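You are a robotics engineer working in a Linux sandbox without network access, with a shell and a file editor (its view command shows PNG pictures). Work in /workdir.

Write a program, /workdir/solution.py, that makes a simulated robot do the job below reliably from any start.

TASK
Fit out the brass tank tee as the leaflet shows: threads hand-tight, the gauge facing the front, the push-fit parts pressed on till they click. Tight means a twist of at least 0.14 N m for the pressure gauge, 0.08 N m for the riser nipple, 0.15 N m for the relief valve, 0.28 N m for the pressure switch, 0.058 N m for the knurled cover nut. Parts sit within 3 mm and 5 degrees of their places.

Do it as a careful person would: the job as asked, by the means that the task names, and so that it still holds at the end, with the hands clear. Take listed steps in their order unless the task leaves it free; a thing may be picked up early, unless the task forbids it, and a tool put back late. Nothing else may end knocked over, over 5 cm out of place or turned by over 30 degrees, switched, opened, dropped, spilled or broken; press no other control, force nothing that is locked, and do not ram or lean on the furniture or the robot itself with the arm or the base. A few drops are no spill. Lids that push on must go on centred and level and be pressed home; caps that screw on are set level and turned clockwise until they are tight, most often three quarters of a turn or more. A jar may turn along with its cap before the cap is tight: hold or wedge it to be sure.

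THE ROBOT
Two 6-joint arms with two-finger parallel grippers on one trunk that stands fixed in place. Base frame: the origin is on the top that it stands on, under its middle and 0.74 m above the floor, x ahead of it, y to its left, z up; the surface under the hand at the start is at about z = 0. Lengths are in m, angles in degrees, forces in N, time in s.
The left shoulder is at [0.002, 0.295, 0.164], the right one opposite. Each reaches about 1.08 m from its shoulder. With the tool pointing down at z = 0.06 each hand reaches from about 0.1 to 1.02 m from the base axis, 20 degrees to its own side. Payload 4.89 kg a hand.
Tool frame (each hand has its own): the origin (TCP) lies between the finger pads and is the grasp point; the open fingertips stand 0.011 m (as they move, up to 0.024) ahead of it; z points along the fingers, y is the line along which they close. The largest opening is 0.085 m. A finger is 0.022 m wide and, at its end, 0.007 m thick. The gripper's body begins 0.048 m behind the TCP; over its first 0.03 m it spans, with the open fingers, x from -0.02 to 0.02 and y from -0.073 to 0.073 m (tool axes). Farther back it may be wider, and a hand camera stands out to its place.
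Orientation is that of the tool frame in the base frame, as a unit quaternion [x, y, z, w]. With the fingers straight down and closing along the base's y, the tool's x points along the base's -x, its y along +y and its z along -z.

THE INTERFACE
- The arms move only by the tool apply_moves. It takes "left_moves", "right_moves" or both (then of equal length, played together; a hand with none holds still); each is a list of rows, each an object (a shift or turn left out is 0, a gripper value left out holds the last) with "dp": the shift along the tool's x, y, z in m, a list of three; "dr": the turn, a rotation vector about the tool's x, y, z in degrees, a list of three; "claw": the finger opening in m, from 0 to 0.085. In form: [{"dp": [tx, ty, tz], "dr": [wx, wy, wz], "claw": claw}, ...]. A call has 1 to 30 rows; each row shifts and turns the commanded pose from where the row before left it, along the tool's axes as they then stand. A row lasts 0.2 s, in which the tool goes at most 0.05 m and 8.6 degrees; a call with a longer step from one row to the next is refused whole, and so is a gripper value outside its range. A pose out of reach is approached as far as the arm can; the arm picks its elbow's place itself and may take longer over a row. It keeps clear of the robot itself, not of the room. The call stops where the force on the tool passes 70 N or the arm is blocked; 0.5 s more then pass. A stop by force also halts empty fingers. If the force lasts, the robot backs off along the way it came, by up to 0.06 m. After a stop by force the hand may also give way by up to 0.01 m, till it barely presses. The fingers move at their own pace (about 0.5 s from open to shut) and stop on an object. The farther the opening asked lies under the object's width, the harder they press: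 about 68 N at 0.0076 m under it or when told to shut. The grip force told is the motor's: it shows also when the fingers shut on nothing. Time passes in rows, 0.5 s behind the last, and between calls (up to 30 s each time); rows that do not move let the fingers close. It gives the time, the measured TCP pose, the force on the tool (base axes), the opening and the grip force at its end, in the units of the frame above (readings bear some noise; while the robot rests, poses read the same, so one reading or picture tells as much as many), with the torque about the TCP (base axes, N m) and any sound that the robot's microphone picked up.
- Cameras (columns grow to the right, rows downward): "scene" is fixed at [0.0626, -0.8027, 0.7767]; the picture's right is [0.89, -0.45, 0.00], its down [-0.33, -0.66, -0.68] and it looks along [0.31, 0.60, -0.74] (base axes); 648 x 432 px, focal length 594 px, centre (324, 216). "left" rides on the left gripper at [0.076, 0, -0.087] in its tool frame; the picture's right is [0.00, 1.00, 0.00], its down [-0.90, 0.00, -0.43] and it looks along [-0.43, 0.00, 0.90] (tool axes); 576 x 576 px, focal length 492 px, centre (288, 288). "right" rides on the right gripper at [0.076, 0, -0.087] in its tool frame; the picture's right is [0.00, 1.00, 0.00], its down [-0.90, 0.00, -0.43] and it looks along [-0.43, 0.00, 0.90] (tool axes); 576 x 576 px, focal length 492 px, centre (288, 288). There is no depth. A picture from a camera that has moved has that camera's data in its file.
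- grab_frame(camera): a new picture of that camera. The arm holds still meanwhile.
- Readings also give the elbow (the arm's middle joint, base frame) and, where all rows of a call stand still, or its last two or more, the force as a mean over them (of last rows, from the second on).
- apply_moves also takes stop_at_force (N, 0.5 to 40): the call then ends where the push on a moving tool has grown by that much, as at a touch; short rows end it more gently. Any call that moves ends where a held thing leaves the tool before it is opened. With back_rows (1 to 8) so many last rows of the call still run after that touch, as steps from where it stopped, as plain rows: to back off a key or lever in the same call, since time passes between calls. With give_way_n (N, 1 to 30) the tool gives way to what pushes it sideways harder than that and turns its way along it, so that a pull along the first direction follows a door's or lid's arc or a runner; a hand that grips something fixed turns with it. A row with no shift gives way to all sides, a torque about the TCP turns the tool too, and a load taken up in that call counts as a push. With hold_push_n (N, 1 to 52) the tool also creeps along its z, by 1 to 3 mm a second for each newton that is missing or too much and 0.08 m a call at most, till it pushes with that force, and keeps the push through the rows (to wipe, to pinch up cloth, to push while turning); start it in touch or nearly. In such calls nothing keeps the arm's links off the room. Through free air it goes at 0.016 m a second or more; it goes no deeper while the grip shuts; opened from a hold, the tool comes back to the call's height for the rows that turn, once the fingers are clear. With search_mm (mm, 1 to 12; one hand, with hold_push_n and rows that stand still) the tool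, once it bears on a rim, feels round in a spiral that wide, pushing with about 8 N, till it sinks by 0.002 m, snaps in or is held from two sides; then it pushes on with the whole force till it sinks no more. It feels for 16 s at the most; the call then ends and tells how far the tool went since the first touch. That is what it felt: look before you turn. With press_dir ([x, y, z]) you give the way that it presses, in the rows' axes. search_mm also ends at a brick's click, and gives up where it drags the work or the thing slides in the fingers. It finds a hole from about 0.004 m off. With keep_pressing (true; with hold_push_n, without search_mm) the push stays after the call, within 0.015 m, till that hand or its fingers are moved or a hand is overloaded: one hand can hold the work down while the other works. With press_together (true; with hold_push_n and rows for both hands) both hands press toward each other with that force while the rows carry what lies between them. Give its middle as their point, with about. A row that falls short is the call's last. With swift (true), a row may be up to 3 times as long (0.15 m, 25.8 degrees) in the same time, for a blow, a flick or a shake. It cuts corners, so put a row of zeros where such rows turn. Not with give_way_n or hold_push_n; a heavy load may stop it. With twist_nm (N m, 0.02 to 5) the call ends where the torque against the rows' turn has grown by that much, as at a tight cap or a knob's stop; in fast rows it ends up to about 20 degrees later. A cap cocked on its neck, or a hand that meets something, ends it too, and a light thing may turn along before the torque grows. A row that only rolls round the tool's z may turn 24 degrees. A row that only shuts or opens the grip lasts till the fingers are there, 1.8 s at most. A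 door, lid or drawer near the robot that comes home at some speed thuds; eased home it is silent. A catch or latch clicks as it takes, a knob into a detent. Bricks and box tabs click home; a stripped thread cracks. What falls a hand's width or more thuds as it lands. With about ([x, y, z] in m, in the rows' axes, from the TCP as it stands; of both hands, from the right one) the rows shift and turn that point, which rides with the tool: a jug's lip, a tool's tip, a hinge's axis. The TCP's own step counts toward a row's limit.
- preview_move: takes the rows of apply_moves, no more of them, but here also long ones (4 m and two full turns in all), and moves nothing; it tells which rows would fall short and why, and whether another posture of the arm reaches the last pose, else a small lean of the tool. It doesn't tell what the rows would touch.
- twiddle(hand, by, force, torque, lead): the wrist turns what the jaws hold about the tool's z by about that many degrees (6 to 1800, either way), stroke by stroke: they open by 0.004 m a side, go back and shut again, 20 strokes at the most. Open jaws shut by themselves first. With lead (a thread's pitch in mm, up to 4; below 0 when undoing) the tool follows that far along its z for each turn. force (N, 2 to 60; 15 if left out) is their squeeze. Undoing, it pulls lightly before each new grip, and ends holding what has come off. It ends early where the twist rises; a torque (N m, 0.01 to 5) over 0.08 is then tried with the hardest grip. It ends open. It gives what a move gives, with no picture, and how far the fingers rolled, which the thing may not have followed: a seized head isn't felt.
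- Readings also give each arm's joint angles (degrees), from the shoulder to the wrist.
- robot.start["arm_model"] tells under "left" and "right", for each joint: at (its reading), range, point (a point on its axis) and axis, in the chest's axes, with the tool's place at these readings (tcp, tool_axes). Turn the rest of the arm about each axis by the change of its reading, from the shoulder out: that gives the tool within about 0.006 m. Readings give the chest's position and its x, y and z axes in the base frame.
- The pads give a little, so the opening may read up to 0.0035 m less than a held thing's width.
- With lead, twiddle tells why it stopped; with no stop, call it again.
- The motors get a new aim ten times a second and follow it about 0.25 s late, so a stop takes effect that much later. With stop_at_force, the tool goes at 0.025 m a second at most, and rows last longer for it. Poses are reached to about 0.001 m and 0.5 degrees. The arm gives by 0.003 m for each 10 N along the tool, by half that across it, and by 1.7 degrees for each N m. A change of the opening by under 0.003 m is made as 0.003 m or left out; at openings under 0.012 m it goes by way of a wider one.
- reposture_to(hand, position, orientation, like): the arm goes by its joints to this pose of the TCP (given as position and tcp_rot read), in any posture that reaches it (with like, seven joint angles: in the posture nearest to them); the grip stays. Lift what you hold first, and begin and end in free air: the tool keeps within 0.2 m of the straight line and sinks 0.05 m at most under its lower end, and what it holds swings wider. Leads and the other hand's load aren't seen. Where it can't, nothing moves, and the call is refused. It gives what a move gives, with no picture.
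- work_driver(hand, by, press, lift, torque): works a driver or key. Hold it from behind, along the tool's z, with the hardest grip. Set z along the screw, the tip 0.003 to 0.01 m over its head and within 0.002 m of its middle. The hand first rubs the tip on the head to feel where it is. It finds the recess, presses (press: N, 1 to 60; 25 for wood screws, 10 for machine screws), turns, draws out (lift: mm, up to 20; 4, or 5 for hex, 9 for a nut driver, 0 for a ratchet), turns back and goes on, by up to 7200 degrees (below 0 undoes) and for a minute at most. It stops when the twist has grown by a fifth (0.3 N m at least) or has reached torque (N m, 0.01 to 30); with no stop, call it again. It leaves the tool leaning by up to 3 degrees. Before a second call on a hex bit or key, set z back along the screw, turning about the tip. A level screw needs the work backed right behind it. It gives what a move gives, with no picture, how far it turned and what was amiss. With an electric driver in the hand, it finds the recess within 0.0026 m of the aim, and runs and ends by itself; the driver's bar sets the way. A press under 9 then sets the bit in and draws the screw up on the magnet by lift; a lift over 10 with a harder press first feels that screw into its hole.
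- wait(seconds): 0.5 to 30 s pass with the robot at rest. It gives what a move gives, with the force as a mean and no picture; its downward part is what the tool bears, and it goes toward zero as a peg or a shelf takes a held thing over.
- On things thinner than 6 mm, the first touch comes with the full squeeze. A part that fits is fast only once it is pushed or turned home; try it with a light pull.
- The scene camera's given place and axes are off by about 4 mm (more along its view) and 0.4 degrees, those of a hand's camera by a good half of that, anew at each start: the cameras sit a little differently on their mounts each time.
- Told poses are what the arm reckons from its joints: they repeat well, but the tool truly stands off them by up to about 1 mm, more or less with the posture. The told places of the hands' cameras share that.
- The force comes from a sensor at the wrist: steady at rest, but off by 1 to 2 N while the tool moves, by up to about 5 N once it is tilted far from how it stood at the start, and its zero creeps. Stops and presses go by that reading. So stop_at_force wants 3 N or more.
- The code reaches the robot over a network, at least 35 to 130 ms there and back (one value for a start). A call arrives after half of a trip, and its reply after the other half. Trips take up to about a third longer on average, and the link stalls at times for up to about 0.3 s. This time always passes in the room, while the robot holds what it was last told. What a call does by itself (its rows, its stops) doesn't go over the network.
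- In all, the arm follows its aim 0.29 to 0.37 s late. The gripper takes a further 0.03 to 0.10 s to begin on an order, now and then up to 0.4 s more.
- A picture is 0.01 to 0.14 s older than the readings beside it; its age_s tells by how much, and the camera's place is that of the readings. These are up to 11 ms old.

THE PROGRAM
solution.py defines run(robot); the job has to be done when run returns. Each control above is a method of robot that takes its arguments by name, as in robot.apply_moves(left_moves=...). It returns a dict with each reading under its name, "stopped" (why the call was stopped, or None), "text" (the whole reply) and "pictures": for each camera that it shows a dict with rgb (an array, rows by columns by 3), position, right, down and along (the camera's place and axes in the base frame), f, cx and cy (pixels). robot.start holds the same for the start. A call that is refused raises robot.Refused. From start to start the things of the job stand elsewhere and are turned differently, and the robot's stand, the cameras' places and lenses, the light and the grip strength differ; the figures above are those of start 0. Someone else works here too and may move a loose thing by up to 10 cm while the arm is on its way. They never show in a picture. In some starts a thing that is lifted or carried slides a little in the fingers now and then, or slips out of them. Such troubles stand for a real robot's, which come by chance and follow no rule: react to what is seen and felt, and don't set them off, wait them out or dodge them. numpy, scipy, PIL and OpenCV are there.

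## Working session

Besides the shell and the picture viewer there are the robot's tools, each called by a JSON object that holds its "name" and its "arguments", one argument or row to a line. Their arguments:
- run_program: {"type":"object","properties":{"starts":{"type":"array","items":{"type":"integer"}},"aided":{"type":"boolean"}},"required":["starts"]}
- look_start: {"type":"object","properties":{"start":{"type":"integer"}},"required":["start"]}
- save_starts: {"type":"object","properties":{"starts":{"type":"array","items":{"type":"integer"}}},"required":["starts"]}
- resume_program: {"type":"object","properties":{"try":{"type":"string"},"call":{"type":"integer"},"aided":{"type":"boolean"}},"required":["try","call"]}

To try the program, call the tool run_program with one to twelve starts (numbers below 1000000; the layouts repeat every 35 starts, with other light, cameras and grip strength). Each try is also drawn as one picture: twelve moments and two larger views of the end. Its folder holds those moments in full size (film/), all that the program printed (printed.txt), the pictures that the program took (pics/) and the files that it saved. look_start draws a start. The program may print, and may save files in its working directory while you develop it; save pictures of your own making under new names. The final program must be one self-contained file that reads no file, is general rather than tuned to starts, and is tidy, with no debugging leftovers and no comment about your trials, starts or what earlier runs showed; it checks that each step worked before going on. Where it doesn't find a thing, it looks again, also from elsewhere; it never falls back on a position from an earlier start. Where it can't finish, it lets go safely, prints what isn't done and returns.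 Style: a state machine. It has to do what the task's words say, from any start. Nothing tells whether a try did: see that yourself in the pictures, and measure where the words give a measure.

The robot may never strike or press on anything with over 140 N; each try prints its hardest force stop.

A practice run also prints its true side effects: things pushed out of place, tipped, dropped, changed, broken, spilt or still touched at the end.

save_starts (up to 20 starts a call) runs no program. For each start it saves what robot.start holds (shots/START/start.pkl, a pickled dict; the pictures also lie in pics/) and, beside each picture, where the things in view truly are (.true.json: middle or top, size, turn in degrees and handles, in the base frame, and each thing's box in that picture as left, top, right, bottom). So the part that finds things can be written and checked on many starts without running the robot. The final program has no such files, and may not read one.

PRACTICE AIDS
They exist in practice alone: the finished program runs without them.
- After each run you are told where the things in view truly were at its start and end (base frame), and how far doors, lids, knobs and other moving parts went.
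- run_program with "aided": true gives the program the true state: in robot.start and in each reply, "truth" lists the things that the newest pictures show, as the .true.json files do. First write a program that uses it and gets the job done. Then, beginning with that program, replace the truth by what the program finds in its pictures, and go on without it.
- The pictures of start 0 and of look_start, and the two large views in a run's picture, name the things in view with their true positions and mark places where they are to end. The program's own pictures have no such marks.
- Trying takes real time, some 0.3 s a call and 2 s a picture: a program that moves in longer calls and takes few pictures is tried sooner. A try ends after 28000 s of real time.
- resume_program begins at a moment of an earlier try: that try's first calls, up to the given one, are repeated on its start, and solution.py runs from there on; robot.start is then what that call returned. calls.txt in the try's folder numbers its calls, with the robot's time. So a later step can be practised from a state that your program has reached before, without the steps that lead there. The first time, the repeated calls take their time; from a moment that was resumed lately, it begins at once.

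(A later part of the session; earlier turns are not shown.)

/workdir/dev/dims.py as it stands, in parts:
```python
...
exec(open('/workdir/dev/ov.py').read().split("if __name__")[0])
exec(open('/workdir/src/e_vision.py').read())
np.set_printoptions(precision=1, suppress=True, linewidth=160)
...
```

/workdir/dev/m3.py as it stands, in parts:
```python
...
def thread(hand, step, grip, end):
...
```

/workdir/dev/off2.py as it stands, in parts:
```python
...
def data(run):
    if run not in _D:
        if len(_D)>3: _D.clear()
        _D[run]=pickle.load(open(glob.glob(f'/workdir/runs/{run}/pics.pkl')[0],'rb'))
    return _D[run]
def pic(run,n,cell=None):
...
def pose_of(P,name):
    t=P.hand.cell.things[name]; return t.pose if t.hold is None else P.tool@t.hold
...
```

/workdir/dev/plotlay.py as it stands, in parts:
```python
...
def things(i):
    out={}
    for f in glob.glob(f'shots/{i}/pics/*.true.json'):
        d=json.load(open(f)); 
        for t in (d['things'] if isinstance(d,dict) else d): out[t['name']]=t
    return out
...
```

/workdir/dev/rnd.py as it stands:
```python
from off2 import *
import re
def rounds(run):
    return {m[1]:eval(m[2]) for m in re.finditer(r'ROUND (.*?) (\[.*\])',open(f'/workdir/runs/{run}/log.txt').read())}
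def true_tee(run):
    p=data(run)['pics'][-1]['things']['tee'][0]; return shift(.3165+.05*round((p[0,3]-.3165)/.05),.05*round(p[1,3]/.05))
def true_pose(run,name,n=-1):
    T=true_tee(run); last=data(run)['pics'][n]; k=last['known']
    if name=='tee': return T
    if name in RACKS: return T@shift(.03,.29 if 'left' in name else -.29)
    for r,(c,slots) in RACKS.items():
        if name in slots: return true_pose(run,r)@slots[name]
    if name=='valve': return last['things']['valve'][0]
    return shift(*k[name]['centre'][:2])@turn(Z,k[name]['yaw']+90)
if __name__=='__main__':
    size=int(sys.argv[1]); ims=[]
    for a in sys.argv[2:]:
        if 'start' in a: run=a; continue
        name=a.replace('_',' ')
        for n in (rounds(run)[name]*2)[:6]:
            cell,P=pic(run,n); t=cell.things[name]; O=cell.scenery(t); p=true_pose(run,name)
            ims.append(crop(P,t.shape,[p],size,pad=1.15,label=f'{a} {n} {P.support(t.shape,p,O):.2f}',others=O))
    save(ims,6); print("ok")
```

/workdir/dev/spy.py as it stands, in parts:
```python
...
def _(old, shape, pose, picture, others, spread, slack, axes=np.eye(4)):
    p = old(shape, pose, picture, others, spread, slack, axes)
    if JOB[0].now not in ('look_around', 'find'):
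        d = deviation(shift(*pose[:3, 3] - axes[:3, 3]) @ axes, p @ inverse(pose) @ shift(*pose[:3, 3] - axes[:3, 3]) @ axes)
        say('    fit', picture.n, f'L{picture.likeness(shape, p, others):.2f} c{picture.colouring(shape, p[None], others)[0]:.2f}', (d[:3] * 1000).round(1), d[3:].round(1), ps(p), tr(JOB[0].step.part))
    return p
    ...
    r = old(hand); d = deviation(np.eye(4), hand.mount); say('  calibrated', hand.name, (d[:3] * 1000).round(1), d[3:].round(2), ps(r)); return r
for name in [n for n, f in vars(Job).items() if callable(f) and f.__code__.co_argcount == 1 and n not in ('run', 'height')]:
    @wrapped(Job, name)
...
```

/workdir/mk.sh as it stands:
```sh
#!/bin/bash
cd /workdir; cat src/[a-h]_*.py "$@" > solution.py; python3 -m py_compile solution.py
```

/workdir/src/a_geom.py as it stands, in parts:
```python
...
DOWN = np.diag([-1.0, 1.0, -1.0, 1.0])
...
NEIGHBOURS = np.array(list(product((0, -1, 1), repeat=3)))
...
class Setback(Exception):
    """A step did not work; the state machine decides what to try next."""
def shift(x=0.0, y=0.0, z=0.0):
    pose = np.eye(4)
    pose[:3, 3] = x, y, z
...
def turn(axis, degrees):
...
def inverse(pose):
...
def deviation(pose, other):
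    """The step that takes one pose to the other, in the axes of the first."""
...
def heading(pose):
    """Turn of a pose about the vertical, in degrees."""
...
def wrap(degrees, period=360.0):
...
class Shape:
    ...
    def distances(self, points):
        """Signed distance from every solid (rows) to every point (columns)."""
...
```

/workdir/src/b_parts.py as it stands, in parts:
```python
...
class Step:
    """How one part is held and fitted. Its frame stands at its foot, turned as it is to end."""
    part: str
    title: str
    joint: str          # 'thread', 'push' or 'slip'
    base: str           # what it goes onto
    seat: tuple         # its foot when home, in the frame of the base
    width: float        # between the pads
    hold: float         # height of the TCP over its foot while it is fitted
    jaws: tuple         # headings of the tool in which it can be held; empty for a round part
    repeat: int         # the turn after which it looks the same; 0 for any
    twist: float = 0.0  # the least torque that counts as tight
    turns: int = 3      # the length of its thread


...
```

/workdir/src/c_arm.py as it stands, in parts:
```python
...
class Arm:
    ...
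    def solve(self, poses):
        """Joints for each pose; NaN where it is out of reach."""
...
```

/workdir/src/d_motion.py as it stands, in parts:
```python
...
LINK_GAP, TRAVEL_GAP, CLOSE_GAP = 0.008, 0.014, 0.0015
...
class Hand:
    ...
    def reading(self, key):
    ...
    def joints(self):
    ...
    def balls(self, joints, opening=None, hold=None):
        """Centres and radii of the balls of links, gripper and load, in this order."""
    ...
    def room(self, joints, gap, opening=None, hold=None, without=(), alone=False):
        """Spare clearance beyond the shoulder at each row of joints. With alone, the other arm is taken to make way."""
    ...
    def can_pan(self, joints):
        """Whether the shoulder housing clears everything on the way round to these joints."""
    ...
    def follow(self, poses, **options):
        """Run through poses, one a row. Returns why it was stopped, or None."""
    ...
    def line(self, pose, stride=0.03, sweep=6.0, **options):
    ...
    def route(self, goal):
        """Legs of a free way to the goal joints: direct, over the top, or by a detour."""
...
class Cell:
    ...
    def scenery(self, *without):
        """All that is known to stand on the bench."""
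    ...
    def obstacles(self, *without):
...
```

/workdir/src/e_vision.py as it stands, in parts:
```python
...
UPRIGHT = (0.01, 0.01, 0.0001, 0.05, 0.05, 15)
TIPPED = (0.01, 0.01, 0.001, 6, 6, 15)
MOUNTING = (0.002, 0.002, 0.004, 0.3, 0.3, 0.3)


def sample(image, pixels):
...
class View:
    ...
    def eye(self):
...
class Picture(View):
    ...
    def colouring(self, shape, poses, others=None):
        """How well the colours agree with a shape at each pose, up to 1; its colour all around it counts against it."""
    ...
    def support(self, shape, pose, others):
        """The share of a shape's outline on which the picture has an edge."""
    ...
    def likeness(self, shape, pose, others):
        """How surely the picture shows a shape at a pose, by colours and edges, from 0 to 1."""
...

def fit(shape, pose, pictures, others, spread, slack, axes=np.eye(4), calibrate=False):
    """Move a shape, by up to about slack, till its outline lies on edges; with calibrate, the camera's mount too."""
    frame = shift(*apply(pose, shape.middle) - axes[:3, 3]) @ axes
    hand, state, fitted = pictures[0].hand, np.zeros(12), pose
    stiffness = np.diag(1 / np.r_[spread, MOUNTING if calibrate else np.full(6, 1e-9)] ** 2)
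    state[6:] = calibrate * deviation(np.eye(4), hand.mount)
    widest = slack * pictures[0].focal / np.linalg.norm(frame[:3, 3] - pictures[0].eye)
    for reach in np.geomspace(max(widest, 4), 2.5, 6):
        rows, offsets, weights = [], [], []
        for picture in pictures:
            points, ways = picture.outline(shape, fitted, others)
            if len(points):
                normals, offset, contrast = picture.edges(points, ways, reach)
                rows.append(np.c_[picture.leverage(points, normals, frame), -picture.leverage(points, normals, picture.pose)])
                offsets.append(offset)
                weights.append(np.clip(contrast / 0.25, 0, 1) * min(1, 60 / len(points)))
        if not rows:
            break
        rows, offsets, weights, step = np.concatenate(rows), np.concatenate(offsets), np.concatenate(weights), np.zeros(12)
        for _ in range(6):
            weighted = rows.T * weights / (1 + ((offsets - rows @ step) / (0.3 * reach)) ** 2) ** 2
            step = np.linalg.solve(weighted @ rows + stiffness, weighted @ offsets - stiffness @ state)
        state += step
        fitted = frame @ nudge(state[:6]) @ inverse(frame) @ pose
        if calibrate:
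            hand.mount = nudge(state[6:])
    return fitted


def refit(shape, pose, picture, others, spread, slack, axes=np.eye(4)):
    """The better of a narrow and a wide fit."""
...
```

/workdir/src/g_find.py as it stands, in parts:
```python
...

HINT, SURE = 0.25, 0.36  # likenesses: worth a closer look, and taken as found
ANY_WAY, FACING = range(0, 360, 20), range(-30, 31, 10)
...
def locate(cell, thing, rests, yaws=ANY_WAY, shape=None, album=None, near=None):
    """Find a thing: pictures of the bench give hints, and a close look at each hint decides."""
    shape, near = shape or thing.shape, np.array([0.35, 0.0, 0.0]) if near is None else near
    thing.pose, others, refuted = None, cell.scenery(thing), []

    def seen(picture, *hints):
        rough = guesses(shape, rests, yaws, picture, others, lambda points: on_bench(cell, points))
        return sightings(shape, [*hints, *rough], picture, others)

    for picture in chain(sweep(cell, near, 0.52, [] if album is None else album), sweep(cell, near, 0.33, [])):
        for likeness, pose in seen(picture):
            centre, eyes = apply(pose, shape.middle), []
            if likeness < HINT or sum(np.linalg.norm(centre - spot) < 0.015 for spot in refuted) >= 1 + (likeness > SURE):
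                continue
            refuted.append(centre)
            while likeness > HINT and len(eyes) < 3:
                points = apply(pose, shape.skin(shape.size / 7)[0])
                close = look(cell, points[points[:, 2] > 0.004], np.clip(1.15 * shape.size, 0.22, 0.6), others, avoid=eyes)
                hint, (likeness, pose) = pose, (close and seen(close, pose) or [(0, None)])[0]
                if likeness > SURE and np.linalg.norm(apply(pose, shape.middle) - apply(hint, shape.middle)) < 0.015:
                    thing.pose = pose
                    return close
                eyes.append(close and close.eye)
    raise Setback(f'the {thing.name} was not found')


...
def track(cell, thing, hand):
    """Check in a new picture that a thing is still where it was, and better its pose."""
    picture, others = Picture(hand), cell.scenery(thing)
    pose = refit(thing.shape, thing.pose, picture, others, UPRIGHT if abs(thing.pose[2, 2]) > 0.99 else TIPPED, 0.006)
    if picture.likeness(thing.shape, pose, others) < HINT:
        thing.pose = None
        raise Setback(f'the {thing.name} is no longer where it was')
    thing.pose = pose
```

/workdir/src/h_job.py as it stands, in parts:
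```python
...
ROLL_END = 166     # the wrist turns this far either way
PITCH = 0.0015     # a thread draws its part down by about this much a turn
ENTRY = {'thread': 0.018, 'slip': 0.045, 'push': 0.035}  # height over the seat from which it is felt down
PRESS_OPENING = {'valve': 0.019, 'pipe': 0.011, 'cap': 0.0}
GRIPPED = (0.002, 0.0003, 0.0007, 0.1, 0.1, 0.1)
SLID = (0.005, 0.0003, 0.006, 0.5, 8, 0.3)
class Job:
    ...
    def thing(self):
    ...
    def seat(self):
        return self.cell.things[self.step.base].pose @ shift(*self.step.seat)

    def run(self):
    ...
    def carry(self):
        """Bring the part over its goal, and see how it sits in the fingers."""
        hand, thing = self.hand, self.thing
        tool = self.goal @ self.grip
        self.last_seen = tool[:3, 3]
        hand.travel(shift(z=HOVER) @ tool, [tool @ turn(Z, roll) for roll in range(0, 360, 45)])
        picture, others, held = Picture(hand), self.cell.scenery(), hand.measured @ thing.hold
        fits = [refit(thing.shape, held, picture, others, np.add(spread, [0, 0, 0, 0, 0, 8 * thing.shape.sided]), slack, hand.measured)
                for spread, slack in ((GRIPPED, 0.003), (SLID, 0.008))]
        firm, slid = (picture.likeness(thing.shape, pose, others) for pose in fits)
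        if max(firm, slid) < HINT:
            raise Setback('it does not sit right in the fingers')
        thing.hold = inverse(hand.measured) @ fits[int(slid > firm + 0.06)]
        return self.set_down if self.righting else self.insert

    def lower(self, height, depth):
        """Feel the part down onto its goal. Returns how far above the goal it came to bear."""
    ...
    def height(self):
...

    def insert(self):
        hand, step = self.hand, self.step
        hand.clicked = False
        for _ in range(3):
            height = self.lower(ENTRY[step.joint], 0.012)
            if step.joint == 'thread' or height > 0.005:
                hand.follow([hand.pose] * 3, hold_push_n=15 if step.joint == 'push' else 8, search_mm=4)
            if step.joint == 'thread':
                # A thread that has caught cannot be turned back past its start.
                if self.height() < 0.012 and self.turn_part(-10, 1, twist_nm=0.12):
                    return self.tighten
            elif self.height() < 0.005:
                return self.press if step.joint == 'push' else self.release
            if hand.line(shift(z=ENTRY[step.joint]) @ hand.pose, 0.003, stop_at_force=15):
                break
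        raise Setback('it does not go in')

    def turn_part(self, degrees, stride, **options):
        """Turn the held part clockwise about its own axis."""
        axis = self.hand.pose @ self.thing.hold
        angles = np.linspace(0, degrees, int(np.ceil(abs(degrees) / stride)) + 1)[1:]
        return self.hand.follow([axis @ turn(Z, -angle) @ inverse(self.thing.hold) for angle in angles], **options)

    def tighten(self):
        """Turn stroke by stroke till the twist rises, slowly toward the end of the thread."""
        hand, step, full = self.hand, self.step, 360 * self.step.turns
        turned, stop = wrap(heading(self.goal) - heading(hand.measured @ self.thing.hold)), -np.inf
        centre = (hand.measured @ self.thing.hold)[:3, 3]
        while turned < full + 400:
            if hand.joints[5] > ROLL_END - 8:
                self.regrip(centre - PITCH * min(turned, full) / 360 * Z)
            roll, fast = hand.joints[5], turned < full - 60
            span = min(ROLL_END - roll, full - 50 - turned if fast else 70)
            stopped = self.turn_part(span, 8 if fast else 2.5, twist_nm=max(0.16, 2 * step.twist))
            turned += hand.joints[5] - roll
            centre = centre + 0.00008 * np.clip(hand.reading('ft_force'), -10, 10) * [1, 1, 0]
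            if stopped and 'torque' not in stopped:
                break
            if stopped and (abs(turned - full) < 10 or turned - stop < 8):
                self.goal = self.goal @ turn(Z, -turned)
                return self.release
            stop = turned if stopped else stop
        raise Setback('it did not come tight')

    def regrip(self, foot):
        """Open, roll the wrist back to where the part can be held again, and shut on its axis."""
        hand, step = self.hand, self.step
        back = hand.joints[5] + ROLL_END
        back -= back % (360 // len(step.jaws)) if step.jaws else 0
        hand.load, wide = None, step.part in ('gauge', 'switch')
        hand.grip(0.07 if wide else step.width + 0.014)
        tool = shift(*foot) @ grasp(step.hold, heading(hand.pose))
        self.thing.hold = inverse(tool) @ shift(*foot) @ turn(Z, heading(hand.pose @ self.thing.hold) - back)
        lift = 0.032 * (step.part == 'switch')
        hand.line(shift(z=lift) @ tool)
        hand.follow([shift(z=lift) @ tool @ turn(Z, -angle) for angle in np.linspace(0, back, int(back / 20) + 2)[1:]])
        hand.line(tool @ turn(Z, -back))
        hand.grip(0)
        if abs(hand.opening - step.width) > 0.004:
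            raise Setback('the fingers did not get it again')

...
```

```bash
cd /workdir; cat > dev/inhand.py <<'E'
from rnd import *
def table(run):
    for n,p in enumerate(data(run)['pics']):
        if not p['state'] or p['state'][0] not in ('carry','pick','check','set_down'): continue
        cell,P=pic(run,n); name=p['state'][1]; t=cell.things[name]; held=pose_of(P,name); k=p['known'].get(name)
        if held is None: continue
        O=cell.scenery(t); row=f"{run[4:]} {n} {p['state'][0]:6}{name:7}"
        for spread,slack in ((GRIPPED,.003),(SLID,.008)) if t.hold is not None else ((UPRIGHT if held[2,2]>.99 else TIPPED,.006),):
            q=refit(t.shape,held,P,O,np.add(spread,[0,0,0,0,0,8*t.shape.sided*(t.hold is not None)]),slack,P.tool if t.hold is not None else np.eye(4))
            d=deviation(shift(*held[:3,3]-P.tool[:3,3])@P.tool,q@inverse(held)@shift(*held[:3,3]-P.tool[:3,3])@P.tool)
            row+=f" | L{P.likeness(t.shape,q,O):.2f} s{P.support(t.shape,q,O):.2f} {(d[:3]*1e3).round(1)} {d[3:].round(1)}"
        if k: row+=f" || est {(q[:3,3]*1e3).round(1)} y{heading(q):.0f} true {k['centre'][:2]} {k['foot_top_z'][0]} y{wrap(k['yaw']+90):.0f} t{k['tilt']}"
        print(row.replace('  ',' '))
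if __name__=='__main__':
    for run in sys.argv[1:]: table(run)
E
python dev/inhand.py 022_start8
```

```text
start8 45 pick gauge  | L0.56 s0.67 [ 1.1 -1.6 0. ] [-0. -0. -0.3] || est [215.6 188.8 29. ] y0 true [0.217, 0.19] 0.029 y0 t0
start8 46 pick gauge  | L0.44 s0.57 [ 0.1 -2.4 0. ] [ 0. -0. -0.2] || est [216. 189.2 29. ] y0 true [0.217, 0.19] 0.029 y0 t0
start8 47 carry gauge  | L0.39 s0.51 [ 1.4 0.4 -0.7] [0. 0. 0.] | L0.41 s0.54 [ 1. -0.1 -0.9] [ 0.5 -0.5 0. ] || est [266.  22.9 142.4] y-0 true [0.266, 0.023] 0.142 y0 t0
start8 48 check gauge  | L0.49 s0.61 [ 1.2 0.6 -0. ] [ 0.  0. -1.2] || est [266.6 25.3 72. ] y1 true [0.267, 0.025] 0.072 y1 t0
start8 49 pick nipple | L0.52 s0.73 [-0. -1.9 0. ] [ 0. 0. -0.] || est [295.6 189.1  6. ] y0 true [0.296, 0.19] 0.006 y0 t0
start8 50 pick nipple | L0.63 s0.73 [ 0.8 0.6 -0. ] [-0. 0. 0.] || est [295.1 189.3  6. ] y0 true [0.296, 0.19] 0.006 y0 t0
start8 51 carry nipple | L0.65 s0.76 [-0.5 0.2 -0.1] [ 0.1 -0. -0. ] | L0.68 s0.80 [-1.  0.1 -1. ] [ 0.2 -0.8 -0. ] || est [265.9 -60. 143.1] y45 true [0.266, -0.059] 0.142 y45 t0
start8 52 check nipple | L0.65 s0.69 [ 0.5 0.7 -0. ] [0. 0. 0.] || est [265.3 -60.5 72. ] y52 true [0.266, -0.06] 0.072 y50 t0
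start8 53 pick relief | L0.43 s0.64 [-1.9 -0.1 0. ] [-0. -0. -0.3] || est [375.9 190.2 29. ] y0 true [0.373, 0.19] 0.029 y0 t0
start8 54 pick relief | L0.51 s0.60 [ 0.3 0.2 -0. ] [ 0. -0. -0.6] || est [375.6 190.4 29. ] y0 true [0.373, 0.19] 0.029 y0 t0
start8 55 carry relief | L0.51 s0.68 [0.4 0.1 0.2] [-0. -0.  0.9] | L0.51 s0.72 [-0.2 0.1 1.5] [-0. -0.  0.8] || est [ 266. -145.5 141.9] y-1 true [0.263, -0.146] 0.143 y-1 t0
start8 56 check relief | L0.44 s0.62 [ 0.4 -0.3 -0. ] [-0. -0. -0.] || est [ 266.5 -145.6  72. ] y-1 true [0.263, -0.145] 0.072 y0 t0
start8 57 pick switch | L0.52 s0.63 [ 3. -0.2 -0. ] [ 0. -0. -0.4] || est [ 246. -389.2  20. ] y0 true [0.246, -0.39] 0.02 y0 t0
start8 58 pick switch | L0.54 s0.62 [ 0.8 0. -0. ] [ 0.  0. -0.9] || est [ 246.1 -389.4  20. ] y0 true [0.246, -0.39] 0.02 y0 t0
start8 59 carry switch | L0.38 s0.52 [ 1.  0.2 -0.1] [ 0. 0. -0.] | L0.47 s0.61 [ 1.2 -0.1 0.6] [ 0.3 -0.1 -0.3] || est [266.9 -59.8 233.8] y0 true [0.267, -0.06] 0.234 y0 t0
start8 60 check switch | L0.30 s0.66 [ 1. -0.2 0. ] [0. 0. 0.] || est [266. -59.9 164. ] y-4 true [0.266, -0.06] 0.164 y-5 t0
start8 61 pick cover  | L0.71 s0.73 [-0.2 0.4 0. ] [-0.  0.  0.2] || est [ 389. -227.  -0.] y153 true [0.389, -0.226] 0.0 y153 t0
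start8 62 pick cover  | L0.51 s0.53 [0.8 0.5 0. ] [-0. -0. -0.2] || est [ 389.8 -226.5  -0. ] y153 true [0.389, -0.226] 0.0 y153 t0
start8 63 carry cover  | L0.46 s0.52 [-0.4 1.  3. ] [ 0. -0.1 0. ] | L0.75 s0.84 [-1.7 0.1 6.3] [ 0.1 -0.1 -0.1] || est [266. -62.3 255. ] y176 true [0.266, -0.062] 0.256 y176 t0
start8 64 check cover  | L0.41 s0.60 [0.9 0.1 0. ] [ 0. -0.  0.4] || est [266.3 -60. 192. ] y175 true [0.266, -0.059] 0.192 y175 t0
start8 65 pick nut   | L0.56 s0.73 [0.6 0.1 0.4] [ 0. 0. -0.] || est [ 236.4 -465.6  -0. ] y-8 true [0.237, -0.466] 0.0 y-32 t0
start8 66 pick nut   | L0.68 s0.76 [-0.2 0.2 -0.2] [ 5.4 -0. -7.7] || est [ 236.5 -465.5  0. ] y1 true [0.237, -0.466] 0.0 y-32 t0
start8 67 carry nut   | L0.55 s0.69 [ 0.7 -0. -0.2] [ 0. -0. -0.] | L0.60 s0.76 [ 1.4 0.1 -2.2] [-0. -2. -0.] || est [ 347. -540.6  71.4] y30 true [0.347, -0.541] 0.069 y9 t0
start8 68 set_downnut   | L0.58 s0.76 [ 0.5 -0.1 0.3] [ 0. -0. -0.] || est [ 346.1 -540.6  0. ] y30 true [0.346, -0.54] 0.0 y9 t0
start8 69 pick nut   | L0.61 s0.71 [0.6 0.4 0. ] [-0. -0. 0.] || est [ 346.1 -540.2  0. ] y30 true [0.346, -0.54] 0.0 y9 t0
start8 70 pick nut   | L0.69 s0.71 [ 1. -0.1 0. ] [ 0. 0. -0.] || est [ 345.7 -539.9  0. ] y30 true [0.346, -0.54] 0.0 y9 t0
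start8 71 carry nut   | L0.43 s0.70 [-0.1 0.4 0.2] [ 0. 0. -0.] | L0.44 s0.72 [-0.3 0.4 0.6] [ 0.  0.4 -0. ] || est [265.6 -61.9 316.9] y175 true [0.266, -0.062] 0.318 y154 t0
start8 72 pick nut   | L0.00 s0.12 [-1. -0.3 -0. ] [-0. -0. 0.] || est [ 346.7 -540.7  -0. ] y30 true [0.266, -0.06] 0.246 y39 t0
```

```bash
cd /workdir; python - <<'E'
p='src/b_parts.py'; s=open(p).read()
a=s.index("    twist: float = 0.0")
s=s[:a]+"""    twist: float = 0.0  # the torque to turn it to, well over the least that counts as tight
    pitch: float = 0.0  # how far its thread draws it down in a turn


STEPS = [
    Step('gauge', 'pressure gauge', 'thread', 'tee', (0, 0.125, 0.072), 0.0228, 0.061, (90, 270), 360, 0.28, 0.0014),
    Step('nipple', 'riser nipple', 'thread', 'tee', (0, 0.04, 0.072), 0.0133, 0.088, (), 0, 0.22, 0.0014),
    Step('relief', 'relief valve', 'thread', 'tee', (0, -0.045, 0.072), 0.0248, 0.079, (0, 60, 120, 180, 240, 300), 360, 0.3, 0.0018),
    Step('switch', 'pressure switch', 'thread', 'tee', (0, 0.04, 0.164), 0.046, 0.049, (90, 270), 180, 0.45, 0.0014),
    Step('cover', 'switch cover', 'slip', 'switch', (0, 0, 0.028), 0.056, 0.045, (90, 270), 180),
    Step('nut', 'knurled cover nut', 'thread', 'switch', (0, 0, 0.082), 0.0153, 0.028, (), 0, 0.12, 0.0008),
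    Step('valve', 'ball valve', 'push', 'tee', (0, -0.125, 0.083), 0.034, 0.076, (), 360),
    Step('pipe', 'blue pipe', 'push', 'valve', (0, 0, 0.057), 0.022, 0.098, (), 0),
    Step('cap', 'end cap', 'push', 'pipe', (0, 0, 0.085), 0.034, 0.027, (), 0),
]
"""
open(p,'w').write(s)

p='src/g_find.py'; s=open(p).read()
s=s.replace("HINT, SURE = 0.25, 0.36","HINT, SURE = 0.27, 0.42")
s=s.replace("""                hint, (likeness, pose) = pose, (close and seen(close, pose) or [(0, None)])[0]
""","""                hint, around = pose, [shift(*step) @ pose for step in NEIGHBOURS[::3] * min(shape.size / 25, 0.015)]
                likeness, pose = (close and seen(close, *around) or [(0, None)])[0]
""")
s=s.replace("    if picture.likeness(thing.shape, pose, others) < HINT:\n        thing.pose = None","    if not picture.confirms(thing.shape, pose, others):\n        thing.pose = None")
s=s.replace("HINT, SURE = 0.27, 0.42  # likenesses: worth a closer look, and taken as found\n","")
open(p,'w').write(s)
p='src/e_vision.py'; s=open(p).read()
s=s.replace("""MOUNTING = (0.002, 0.002, 0.004, 0.3, 0.3, 0.3)
""","""MOUNTING = (0.002, 0.002, 0.004, 0.3, 0.3, 0.3)
HINT, SURE = 0.27, 0.42  # likenesses: worth a closer look, and taken as found
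""")
s=s.replace("""

def fit(shape""","""
    def confirms(self, shape, pose, others):
        \"\"\"Whether a shape shows where it is expected, even if in shade or glare.\"\"\"
        return self.likeness(shape, pose, others) > HINT or self.support(shape, pose, others) > 0.5


def fit(shape""",1)
open(p,'w').write(s)

p='src/h_job.py'; s=open(p).read()
s=s.replace("PITCH = 0.0015     # a thread draws its part down by about this much a turn\n","THREAD = 1080      # a pipe thread comes tight this many degrees after it has caught\n")
s=s.replace("""        if max(firm, slid) < HINT:
            raise Setback('it does not sit right in the fingers')
        thing.hold = inverse(hand.measured) @ fits[int(slid > firm + 0.06)]
""","""        pose = fits[int(slid > firm + 0.06)]
        if not picture.confirms(thing.shape, pose, others):
            raise Setback('it does not sit right in the fingers')
        thing.hold = inverse(hand.measured) @ pose
""")
a=s.index("    def insert(self):"); b=s.index("    def turn_part(")
s=s[:a]+'''    def insert(self):
        """Feel the part down, and feel round for the mouth if it bears on the rim."""
        hand, step = self.hand, self.step
        hand.clicked = False
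        self.lower(ENTRY[step.joint], 0.012)
        if not self.entered():
            hand.follow([hand.pose] * 3, hold_push_n=15 if step.joint == 'push' else 8, search_mm=4)
            if not self.entered():
                raise Setback('it does not go in')
        return {'thread': self.tighten, 'push': self.press, 'slip': self.release}[step.joint]

    def entered(self):
        """Push lightly and tell whether the part is in. A thread that has caught cannot be turned back past its start."""
        hand = self.hand
        hand.line(shift(z=-self.height() - 0.005) @ hand.pose, 0.002, stop_at_force=10)
        if self.step.joint != 'thread':
            return self.height() < 0.004
        if self.height() > 0.0095:
            return False
        start = hand.pose
        if self.turn_part(-10 if self.step.repeat else -24, 1, twist_nm=0.12):
            return True
        hand.line(start)
        return False

'''+s[b:]
a=s.index("    def tighten(self):"); b=s.index("    def regrip(")
s=s[:a]+'''    def tighten(self):
        """Turn stroke by stroke till the twist rises, slowly toward the end of the thread."""
        hand, step = self.hand, self.step
        turned, stop = wrap(heading(self.goal) - heading(hand.measured @ self.thing.hold)), -np.inf
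        foot = (hand.measured @ self.thing.hold)[:3, 3]
        paces = [(600, 8), (3000, 4)] if step.part == 'nut' else [(THREAD - 22, 8), (THREAD + 15, 1.2), (THREAD + 400, 3)]
        while turned < paces[-1][0] - 5:
            if hand.joints[5] > ROLL_END - 8:
                self.regrip(foot - step.pitch * turned / 360 * Z)
            roll, (until, stride) = hand.joints[5], next(pace for pace in paces if turned < pace[0] - 5)
            stopped = self.turn_part(min(ROLL_END - roll, until - turned), stride, twist_nm=step.twist)
            turned += hand.joints[5] - roll
            foot = foot + 0.00008 * np.clip(hand.reading('ft_force'), -10, 10) * [1, 1, 0]
            if stopped and 'torque' not in stopped:
                break
            if stopped and (abs(turned - THREAD) < 10 or turned - stop < 8):
                self.goal = self.goal @ turn(Z, -turned)
                return self.release
            stop = turned if stopped else stop
        raise Setback('it did not come tight')

'''+s[b:]
s=s.replace("""        return self.cell.things[self.step.base].pose @ shift(*self.step.seat)
""","""        \"\"\"Where the part goes in. The switch starts a little short, as the nipple gives under it.\"\"\"
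        return self.cell.things[self.step.base].pose @ shift(*self.step.seat) @ turn(Z, 2 * (self.step.part == 'switch'))
""")
open(p,'w').write(s)
p='dev/spy.py'; s=open(p).read()
s=s.replace("n not in ('run', 'height')","n not in ('run', 'height', 'entered')")
s=s.replace("f'L{picture.likeness(shape, p, others):.2f} c{picture.colouring(shape, p[None], others)[0]:.2f}'","f'L{picture.likeness(shape, p, others):.2f} s{picture.support(shape, p, others):.2f}'")
open(p,'w').write(s)
E
echo "PATIENCE = 3" > dev/short.py; ./mk.sh dev/spy.py dev/short.py
```

```text
(no output)
```

{"name": "run_program", "arguments": {
  "starts": [48,36,72,108,144,180,216,252],
  "aided": true
}}

```text
start 48: the program ran to its end; ended at 2070 s after 223 calls; force stops 0; side effects: none; picture: runs/024_start48/film.png
truly, at the start (base frame, m): switch cover middle [0.434, -0.549, 0.026], turned -174.0 degrees; pressure gauge middle [0.266, 0.14, 0.067], turned -90.0 degrees; relief valve middle [0.423, 0.14, 0.067], turned -90.0 degrees; riser nipple middle [0.346, 0.14, 0.057], turned -90.0 degrees; pressure switch middle [0.296, -0.44, 0.064], turned -90.0 degrees; push-fit ball valve middle [0.192, 0.315, 0.019], turned 85.0 degrees; blue pipe stub middle [0.411, -0.44, 0.061], turned -90.0 degrees; push-fit end cap middle [0.091, 0.007, 0.016], turned 59.0 degrees; leaflet middle [0.563, -0.145, 0.133], turned -71.0 degrees
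truly, at the end (base frame, m): switch cover middle [0.434, -0.549, 0.026], turned -174.0 degrees; pressure gauge middle [0.266, 0.14, 0.067], turned -90.0 degrees; relief valve middle [0.423, 0.14, 0.067], turned -90.0 degrees; riser nipple middle [0.346, 0.14, 0.057], turned -90.0 degrees; pressure switch middle [0.296, -0.44, 0.064], turned -90.0 degrees; push-fit ball valve middle [0.192, 0.315, 0.019], turned 85.0 degrees; blue pipe stub middle [0.411, -0.44, 0.061], turned -90.0 degrees; push-fit end cap middle [0.091, 0.007, 0.016], turned 59.0 degrees; leaflet middle [0.563, -0.145, 0.133], turned -71.0 degrees
pressure gauge: the right rack was not found
pressure gauge: the right rack was not found
pressure gauge: the right rack was not found
Not done: pressure gauge, riser nipple, relief valve, pressure switch, switch cover, knurled cover nut, ball valve, blue pipe, end cap

start 36: the program ran to its end; ended at 765 s after 330 calls; force stops 0; side effects: none; picture: runs/024_start36/film.png
truly, at the start (base frame, m): switch cover middle [0.368, -0.483, 0.026], turned -74.0 degrees; pressure gauge middle [0.266, 0.24, 0.067], turned -90.0 degrees; relief valve middle [0.423, 0.24, 0.067], turned -90.0 degrees; riser nipple middle [0.346, 0.24, 0.057], turned -90.0 degrees; pressure switch middle [0.296, -0.34, 0.064], turned -90.0 degrees; knurled cover nut middle [0.438, -0.264, 0.008], turned -61.0 degrees; push-fit ball valve middle [0.547, 0.218, 0.019], turned -117.0 degrees; blue pipe stub middle [0.411, -0.34, 0.061], turned -90.0 degrees; push-fit end cap middle [0.422, 0.009, 0.016], turned 33.0 degrees; leaflet middle [0.578, -0.143, 0.133], turned -92.0 degrees
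truly, at the end (base frame, m): switch cover middle [0.316, -0.01, 0.218], turned 92.0 degrees; pressure gauge middle [0.316, 0.075, 0.11], turned -90.0 degrees; relief valve middle [0.313, -0.095, 0.109], turned -90.0 degrees; riser nipple middle [0.316, -0.01, 0.122], turned -45.0 degrees; pressure switch middle [0.316, -0.01, 0.208], turned -88.0 degrees; knurled cover nut middle [0.438, -0.264, 0.008], turned -61.0 degrees; blue pipe stub middle [0.411, -0.34, 0.061], turned -90.0 degrees; push-fit end cap middle [0.422, 0.009, 0.016], turned 33.0 degrees; leaflet middle [0.578, -0.143, 0.133], turned -92.0 degrees
pressure gauge: it does not go in
knurled cover nut: it has moved
knurled cover nut: it has moved
knurled cover nut: it has moved
Not done: knurled cover nut, ball valve, blue pipe, end cap

start 72: the program ran to its end; ended at 1079 s after 440 calls; force stops 0; side effects: none; picture: runs/024_start72/film.png
truly, at the start (base frame, m): switch cover middle [0.042, -0.16, 0.026], turned 55.0 degrees; pressure gauge middle [0.216, 0.19, 0.067], turned -90.0 degrees; relief valve middle [0.373, 0.19, 0.067], turned -90.0 degrees; riser nipple middle [0.296, 0.19, 0.057], turned -90.0 degrees; pressure switch middle [0.246, -0.39, 0.064], turned -90.0 degrees; knurled cover nut middle [0.34, -0.519, 0.008], turned 102.0 degrees; push-fit ball valve middle [0.121, 0.037, 0.019], turned 169.0 degrees; blue pipe stub middle [0.361, -0.39, 0.061], turned -90.0 degrees; push-fit end cap middle [0.291, 0.308, 0.016], turned -51.0 degrees; leaflet middle [0.601, -0.069, 0.133], turned -74.0 degrees
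truly, at the end (base frame, m): switch cover middle [0.267, -0.059, 0.218], turned 92.0 degrees; pressure gauge middle [0.266, 0.025, 0.11], turned -90.0 degrees; relief valve middle [0.263, -0.145, 0.109], turned -90.0 degrees; pressure switch middle [0.266, -0.06, 0.208], turned -88.0 degrees; knurled cover nut middle [0.266, -0.06, 0.252], turned -128.0 degrees; push-fit ball valve middle [0.121, 0.037, 0.019], turned 169.0 degrees; blue pipe stub middle [0.361, -0.39, 0.061], turned -90.0 degrees; leaflet middle [0.601, -0.069, 0.133], turned -74.0 degrees
pressure gauge: it does not go in
relief valve: it does not go in
switch cover: the cover is no longer where it was
ball valve: no grip reaches it
ball valve: no grip reaches it
ball valve: no grip reaches it
Not done: ball valve, blue pipe, end cap

start 108: the program ran to its end; ended at 708 s after 258 calls; force stops 0; side effects: none; picture: runs/024_start108/film.png
truly, at the start (base frame, m): switch cover middle [0.364, -0.559, 0.026], turned 104.0 degrees; pressure gauge middle [0.216, 0.19, 0.067], turned -90.0 degrees; relief valve middle [0.373, 0.19, 0.067], turned -90.0 degrees; riser nipple middle [0.296, 0.19, 0.057], turned -90.0 degrees; pressure switch middle [0.246, -0.39, 0.064], turned -90.0 degrees; knurled cover nut middle [0.294, -0.568, 0.008], turned -20.0 degrees; push-fit ball valve middle [0.428, 0.099, 0.019], turned 14.0 degrees; blue pipe stub middle [0.361, -0.39, 0.061], turned -90.0 degrees; push-fit end cap middle [0.274, 0.302, 0.016], turned -54.0 degrees; leaflet middle [0.571, -0.216, 0.133], turned -72.0 degrees
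truly, at the end (base frame, m): switch cover middle [0.364, -0.559, 0.026], turned 104.0 degrees; pressure gauge middle [0.216, 0.191, 0.067], turned -90.0 degrees; relief valve middle [0.373, 0.19, 0.067], turned -90.0 degrees; riser nipple middle [0.296, 0.19, 0.057], turned -90.0 degrees; pressure switch middle [0.248, -0.39, 0.064], turned -89.0 degrees; knurled cover nut middle [0.294, -0.568, 0.008], turned -20.0 degrees; push-fit ball valve middle [0.428, 0.099, 0.019], turned 14.0 degrees; blue pipe stub middle [0.361, -0.39, 0.061], turned -90.0 degrees; push-fit end cap middle [0.274, 0.302, 0.016], turned -54.0 degrees; leaflet middle [0.571, -0.216, 0.133], turned -72.0 degrees
pressure gauge: it does not go in
pressure gauge: the gauge is no longer where it was
pressure gauge: the gauge was not found
Not done: pressure gauge, riser nipple, relief valve, pressure switch, switch cover, knurled cover nut, ball valve, blue pipe, end cap

start 144: the program ran to its end; ended at 1936 s after 244 calls; force stops 0; side effects: none; picture: runs/024_start144/film.png
truly, at the start (base frame, m): switch cover middle [0.182, -0.363, 0.026], turned 130.0 degrees; pressure gauge middle [0.267, 0.14, 0.067], turned -90.0 degrees; relief valve middle [0.423, 0.14, 0.067], turned -90.0 degrees; riser nipple middle [0.346, 0.14, 0.057], turned -90.0 degrees; pressure switch middle [0.296, -0.44, 0.064], turned -90.0 degrees; push-fit ball valve middle [0.141, 0.256, 0.019], turned 77.0 degrees; blue pipe stub middle [0.411, -0.44, 0.061], turned -90.0 degrees; push-fit end cap middle [0.09, -0.083, 0.016], turned 59.0 degrees; leaflet middle [0.524, -0.126, 0.133], turned -85.0 degrees
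truly, at the end (base frame, m): switch cover middle [0.182, -0.363, 0.026], turned 130.0 degrees; pressure gauge middle [0.267, 0.14, 0.067], turned -90.0 degrees; relief valve middle [0.423, 0.14, 0.067], turned -90.0 degrees; riser nipple middle [0.346, 0.14, 0.057], turned -90.0 degrees; pressure switch middle [0.296, -0.44, 0.064], turned -90.0 degrees; push-fit ball valve middle [0.141, 0.256, 0.019], turned 77.0 degrees; blue pipe stub middle [0.411, -0.44, 0.061], turned -90.0 degrees; push-fit end cap middle [0.09, -0.083, 0.016], turned 59.0 degrees; leaflet middle [0.524, -0.126, 0.133], turned -85.0 degrees
pressure gauge: the right rack was not found
pressure gauge: the right rack was not found
pressure gauge: the right rack was not found
Not done: pressure gauge, riser nipple, relief valve, pressure switch, switch cover, knurled cover nut, ball valve, blue pipe, end cap

start 180: the program ran to its end; ended at 2110 s after 290 calls; force stops 0; side effects: none; picture: runs/024_start180/film.png
truly, at the start (base frame, m): switch cover middle [0.504, -0.587, 0.026], turned 156.0 degrees; pressure gauge middle [0.216, 0.09, 0.067], turned -90.0 degrees; relief valve middle [0.373, 0.09, 0.067], turned -90.0 degrees; riser nipple middle [0.296, 0.09, 0.057], turned -90.0 degrees; pressure switch middle [0.246, -0.49, 0.064], turned -90.0 degrees; push-fit ball valve middle [0.111, -0.007, 0.019], turned -155.0 degrees; blue pipe stub middle [0.361, -0.49, 0.061], turned -90.0 degrees; push-fit end cap middle [0.34, 0.173, 0.016], turned 136.0 degrees; leaflet middle [0.499, -0.219, 0.133], turned -99.0 degrees
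truly, at the end (base frame, m): switch cover middle [0.504, -0.587, 0.026], turned 156.0 degrees; relief valve middle [0.373, 0.09, 0.067], turned -90.0 degrees; pressure switch middle [0.246, -0.49, 0.064], turned -90.0 degrees; blue pipe stub middle [0.361, -0.49, 0.061], turned -90.0 degrees
pressure gauge: the right rack was not found
pressure gauge: the right rack was not found
pressure gauge: the right rack was not found
Not done: pressure gauge, riser nipple, relief valve, pressure switch, switch cover, knurled cover nut, ball valve, blue pipe, end cap

start 216: the program ran to its end; ended at 1319 s after 154 calls; force stops 0; side effects: none; picture: runs/024_start216/film.png
truly, at the start (base frame, m): switch cover middle [0.207, -0.638, 0.026], turned -171.0 degrees; pressure gauge middle [0.266, 0.09, 0.067], turned -90.0 degrees; relief valve middle [0.423, 0.09, 0.067], turned -90.0 degrees; riser nipple middle [0.346, 0.09, 0.057], turned -90.0 degrees; knurled cover nut middle [0.162, -0.574, 0.008], turned -172.0 degrees; push-fit ball valve middle [0.166, 0.06, 0.019], turned -55.0 degrees; blue pipe stub middle [0.411, -0.49, 0.061], turned -90.0 degrees; push-fit end cap middle [0.343, 0.226, 0.016], turned 112.0 degrees; leaflet middle [0.563, -0.196, 0.133], turned -110.0 degrees
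truly, at the end (base frame, m): switch cover middle [0.207, -0.638, 0.026], turned -171.0 degrees; pressure gauge middle [0.266, 0.09, 0.067], turned -90.0 degrees; relief valve middle [0.423, 0.09, 0.067], turned -90.0 degrees; riser nipple middle [0.346, 0.09, 0.057], turned -90.0 degrees; knurled cover nut middle [0.162, -0.574, 0.008], turned -172.0 degrees; push-fit ball valve middle [0.166, 0.06, 0.019], turned -55.0 degrees; blue pipe stub middle [0.411, -0.49, 0.061], turned -90.0 degrees; push-fit end cap middle [0.343, 0.226, 0.016], turned 112.0 degrees
pressure gauge: the right rack was not found
pressure gauge: the right rack was not found
pressure gauge: the right rack was not found
Not done: pressure gauge, riser nipple, relief valve, pressure switch, switch cover, knurled cover nut, ball valve, blue pipe, end cap

start 252: the program ran to its end; ended at 663 s after 269 calls; force stops 2, the hardest at 118 N; side effects: none; picture: runs/024_start252/film.png
truly, at the start (base frame, m): switch cover middle [0.41, -0.52, 0.026], turned -149.0 degrees; pressure gauge middle [0.267, 0.24, 0.067], turned -90.0 degrees; relief valve middle [0.423, 0.24, 0.067], turned -90.0 degrees; riser nipple middle [0.346, 0.24, 0.057], turned -90.0 degrees; pressure switch middle [0.296, -0.34, 0.064], turned -90.0 degrees; push-fit ball valve middle [0.543, 0.234, 0.019], turned -96.0 degrees; blue pipe stub middle [0.411, -0.34, 0.061], turned -90.0 degrees; push-fit end cap middle [0.55, 0.16, 0.016], turned -118.0 degrees; leaflet middle [0.602, -0.134, 0.133], turned -84.0 degrees
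truly, at the end (base frame, m): switch cover middle [0.41, -0.52, 0.026], turned -149.0 degrees; pressure gauge middle [0.317, 0.075, 0.11], turned -90.0 degrees; relief valve middle [0.313, -0.095, 0.109], turned -91.0 degrees; riser nipple middle [0.316, -0.01, 0.123], turned 34.0 degrees; pressure switch middle [0.2, 0.14, 0.044], turned -95.0 degrees; push-fit ball valve middle [0.543, 0.234, 0.019], turned -96.0 degrees; blue pipe stub middle [0.411, -0.34, 0.061], turned -90.0 degrees; push-fit end cap middle [0.55, 0.16, 0.016], turned -118.0 degrees
pressure switch: it does not go in
pressure switch: the switch slipped out of the fingers
pressure switch: the fingers did not get it
Not done: pressure switch, switch cover, knurled cover nut, ball valve, blue pipe, end cap
```

```bash
cd /workdir; for s in 48 144 180 216; do echo == $s; grep -v "see tee\|see leaf" runs/024_start$s/log.txt | cut -c1-130 | head -14; python - <<E
import sys; sys.path.insert(0,'/workdir/dev')
from rnd import *
d=data('024_start$s'); print(''.join(p['hand'][0] for p in d['pics'])); print(d['start']['right_joint angles'],d['start']['right_position'])
E
done
```

```text
== 48
look_around gauge None t=0 real=0
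  located tee 3 [ 319.4 -148.8   -0. ] y0.1 up[-0.  0.  1.] 
  located leaflet 4 [ 555.2 -148.7    0. ] y19.5 up[-0. -0.  1.] true [0.563, -0.145, 0.133] y19 t0 z0.0
    see rack 2 ['0.41 [350 140]'] 0.7s
    see rack 5 ['0.49 [344 143]', '0.49 [345 143]', '0.49 [345 143]'] 8.0s
  located left rack 5 [344.5 142.9  -0. ] y-0.0 up[ 0. -0.  1.] 
    see rack 6 ['0.55 [ 348 -448]', '0.31 [ 346 -488]', '0.18 [ 345 -547]'] 1.7s
    see rack 9 ['0.55 [ 348 -446]', '0.29 [ 338 -488]', '0.26 [ 356 -411]'] 1.3s
    see rack 10 ['0.59 [ 349 -445]', '0.25 [ 344 -487]', '0.24 [ 345 -432]'] 0.7s
    see rack 12 ['0.38 [ 347 -447]', '0.25 [ 358 -409]'] 1.0s
    see rack 13 ['0.42 [ 348 -443]', '0.21 [ 331 -488]', '0.16 [ 366 -361]'] 1.4s
SETBACK look_around the right rack was not found true [0.266, 0.14, 0.067] y0 t0 z0.029
recover gauge None t=714 real=1821
look_around gauge None t=714 real=1821
lrlllllllllllllllllllllllllllllllllllllllllllllllllllllllllllllllllllllllllllllllllll
[-90.3, -17.4, 0.0, 106.4, 89.0, 90.0, -90.3] [0.1924, -0.7859, 0.3348]
== 144
look_around gauge None t=0 real=0
  located tee 5 [ 314.8 -147.5    0. ] y0.1 up[-0. -0.  1.] 
  located leaflet 6 [ 512.4 -124.7    0. ] y5.1 up[-0. -0.  1.] true [0.524, -0.126, 0.133] y5 t0 z0.0
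    see rack 10 ['0.60 [344 141]'] 0.7s
    see rack 11 ['0.57 [344 141]', '0.57 [344 141]', '0.57 [344 141]'] 4.5s
  located left rack 11 [343.8 140.8  -0. ] y0.1 up[-0. -0.  1.] 
    see rack 8 ['0.47 [ 344 -437]', '0.19 [ 337 -487]'] 0.3s
    see rack 9 ['0.47 [ 344 -437]', '0.47 [ 344 -437]'] 0.5s
    see rack 10 ['0.50 [ 344 -436]', '0.50 [ 344 -435]'] 0.5s
    see rack 12 ['0.47 [ 344 -438]', '0.21 [ 337 -484]'] 0.9s
    see rack 13 ['0.48 [ 344 -438]', '0.21 [ 335 -489]'] 1.0s
    see rack 14 ['0.56 [ 344 -437]', '0.27 [ 338 -476]'] 0.6s
    see rack 15 ['0.47 [ 344 -437]', '0.22 [ 338 -473]'] 0.3s
    see rack 16 ['0.34 [ 346 -434]'] 0.2s
lrlllllllllllllllllllllllllllllllllllllllllllllllllllllllllllllllllllllllllllllllllllllllllllll
[-86.9, 6.7, 0.0, 94.0, 100.6, 90.0, -86.8] [0.2226, -0.9468, 0.2722]
== 180
look_around gauge None t=0 real=0
  located tee 3 [ 266.4 -201.    -0. ] y-0.0 up[ 0. -0.  1.] 
  located leaflet 11 [ 489.4 -215.8    0. ] y-9.4 up[-0. -0.  1.] true [0.499, -0.219, 0.133] y-9 t0 z0.0
    see rack 0 ['0.35 [297  88]'] 0.5s
    see rack 12 ['0.50 [298  92]', '0.43 [300  93]', '0.42 [298  93]'] 2.8s
  located left rack 12 [297.7  92.2  -0. ] y-0.3 up[-0.  0.  1.] 
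    see rack 6 ['0.56 [ 293 -482]', '0.56 [ 293 -482]', '0.33 [ 297 -545]'] 1.0s
    see rack 13 ['0.49 [ 294 -483]', '0.49 [ 294 -483]', '0.23 [ 294 -522]'] 0.7s
    see rack 14 ['0.56 [ 294 -484]'] 0.4s
    see rack 15 ['0.47 [ 295 -480]', '0.32 [ 293 -479]', '0.25 [ 280 -530]'] 1.2s
    see rack 18 ['0.40 [ 293 -486]', '0.23 [ 302 -526]', '0.18 [ 293 -535]'] 0.9s
    see rack 19 ['0.46 [ 297 -484]', '0.26 [ 273 -499]'] 1.1s
    see rack 21 ['0.35 [ 284 -490]'] 0.2s
    see rack 25 ['0.31 [ 295 -485]', '0.31 [ 295 -485]'] 0.4s
lrlllllllllllllllllllllllllllllllllllllllllllllllllllllllllllllllllllllllllllllllllllllllllll
[-94.6, 0.7, 0.0, 89.3, 90.0, 90.0, -94.5] [0.154, -0.9263, 0.3466]
== 216
look_around gauge None t=0 real=0
  located tee 3 [ 318.5 -195.4    0. ] y0.2 up[ 0. -0.  1.] 
  located leaflet 5 [ 545.1 -185.8    0. ] y-19.9 up[-0.  0.  1.] true [0.563, -0.196, 0.133] y-20 t0 z0.0
    see rack 0 ['0.28 [343  92]'] 0.5s
    see rack 6 ['0.56 [344  88]', '0.56 [344  88]', '0.56 [344  88]'] 9.4s
  located left rack 6 [344.4  88.3   0. ] y-0.0 up[0. 0. 1.] 
    see rack 13 ['0.50 [ 348 -477]', '0.30 [ 342 -508]'] 0.4s
    see rack 14 ['0.54 [ 350 -476]', '0.27 [ 338 -511]', '0.21 [ 328 -586]'] 1.5s
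    see rack 18 ['0.56 [ 344 -486]'] 0.3s
SETBACK look_around the right rack was not found true [0.266, 0.09, 0.067] y0 t0 z0.029
recover gauge None t=890 real=2112
look_around gauge None t=890 real=2112
    see rack 13 ['0.50 [ 348 -477]', '0.30 [ 342 -508]'] 0.5s
    see rack 14 ['0.54 [ 350 -476]', '0.27 [ 338 -511]', '0.21 [ 328 -586]'] 0.7s
lrlllllllllllllllllllllllllllllllllllllllllllllll
[-71.6, 6.8, 0.0, 87.3, 94.0, 90.0, -71.6] [0.3582, -0.8908, 0.3158]
```

```bash
cd /workdir; cat > /tmp/v.py <<'E'
import sys; sys.path.insert(0,'/workdir/dev')
from rnd import *
for run,n in (('024_start48',6),('024_start144',12),('024_start216',13)):
    cell,P=pic(run,n); h=cell.hands[1]; print(h.joints,h.room(h.joints,TRAVEL_GAP))
    c,r=h.balls(h.joints); O=cell.obstacles(); D=O.distances(c[0])-r
    i,j=np.unravel_index(np.argsort(D[:,8:],axis=None)[:2],D[:,8:].shape); 
    for a,b in zip(i,j+8): print(O.solids[a].colour,O.solids[a].pose[:3,3],O.solids[a].half,b,c[0,b],D[a,b])
    print([ (pan,h.can_pan(h.joints*[0,1,1,1,1,1]+[pan,0,0,0,0,0])) for pan in range(-100,60,20)])
    goal=h.arm.solve(shift(.42,-.44,.35)@DOWN)[0]; print(goal,h.room(goal,TRAVEL_GAP),h.can_pan(goal)); t=time.time(); print(h.route(goal) is not None,time.time()-t)
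E
python /tmp/v.py
```

```text
[-90.3 -17.4 106.3  89.    0.  -90.3] [-0.0159]
wood [ 0.4   -0.425  0.06 ] [0.2   0.175 0.06 ] 8 [ 0.198  -0.4208  0.1641] -0.007854744655196512
wood [ 0.4   -0.425  0.06 ] [0.2   0.175 0.06 ] 9 [ 0.1981 -0.4049  0.2148] 0.0428171718625839
[(-100, np.True_), (-80, np.True_), (-60, np.True_), (-40, np.True_), (-20, np.True_), (0, np.True_), (20, np.True_), (40, np.True_)]
[-24.9864 -21.5241 106.7711  85.247    0.     -24.9864] [0.0328] True
False 2.1596624851226807
[-86.9   6.6  94.  100.6   0.  -86.8] [-0.0159]
wood [ 0.4   -0.425  0.06 ] [0.2   0.175 0.06 ] 8 [ 0.1979 -0.4125  0.164 ] -0.007949964253504194
wood [ 0.4   -0.425  0.06 ] [0.2   0.175 0.06 ] 9 [ 0.1982 -0.4186  0.2168] 0.044797048239775865
[(-100, np.True_), (-80, np.True_), (-60, np.True_), (-40, np.True_), (-20, np.True_), (0, np.True_), (20, np.True_), (40, np.True_)]
[-25.0133 -21.5316 106.7428  85.2113   0.     -25.0133] [0.0327] True
False 2.3207647800445557
[-71.6   6.8  87.3  94.1   0.  -71.6] [-0.0151]
wood [ 0.4   -0.425  0.06 ] [0.2   0.175 0.06 ] 8 [ 0.1909 -0.3763  0.164 ] -0.007072374397927281
wood [ 0.4   -0.425  0.06 ] [0.2   0.175 0.06 ] 9 [ 0.1929 -0.3823  0.2168] 0.0450198357347889
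[(-100, np.True_), (-80, np.True_), (-60, np.True_), (-40, np.True_), (-20, np.True_), (0, np.True_), (20, np.True_), (40, np.True_)]
[-25.0074 -21.4981 106.7426  85.2444   0.     -25.0074] [0.0328] True
False 2.0980117321014404
```

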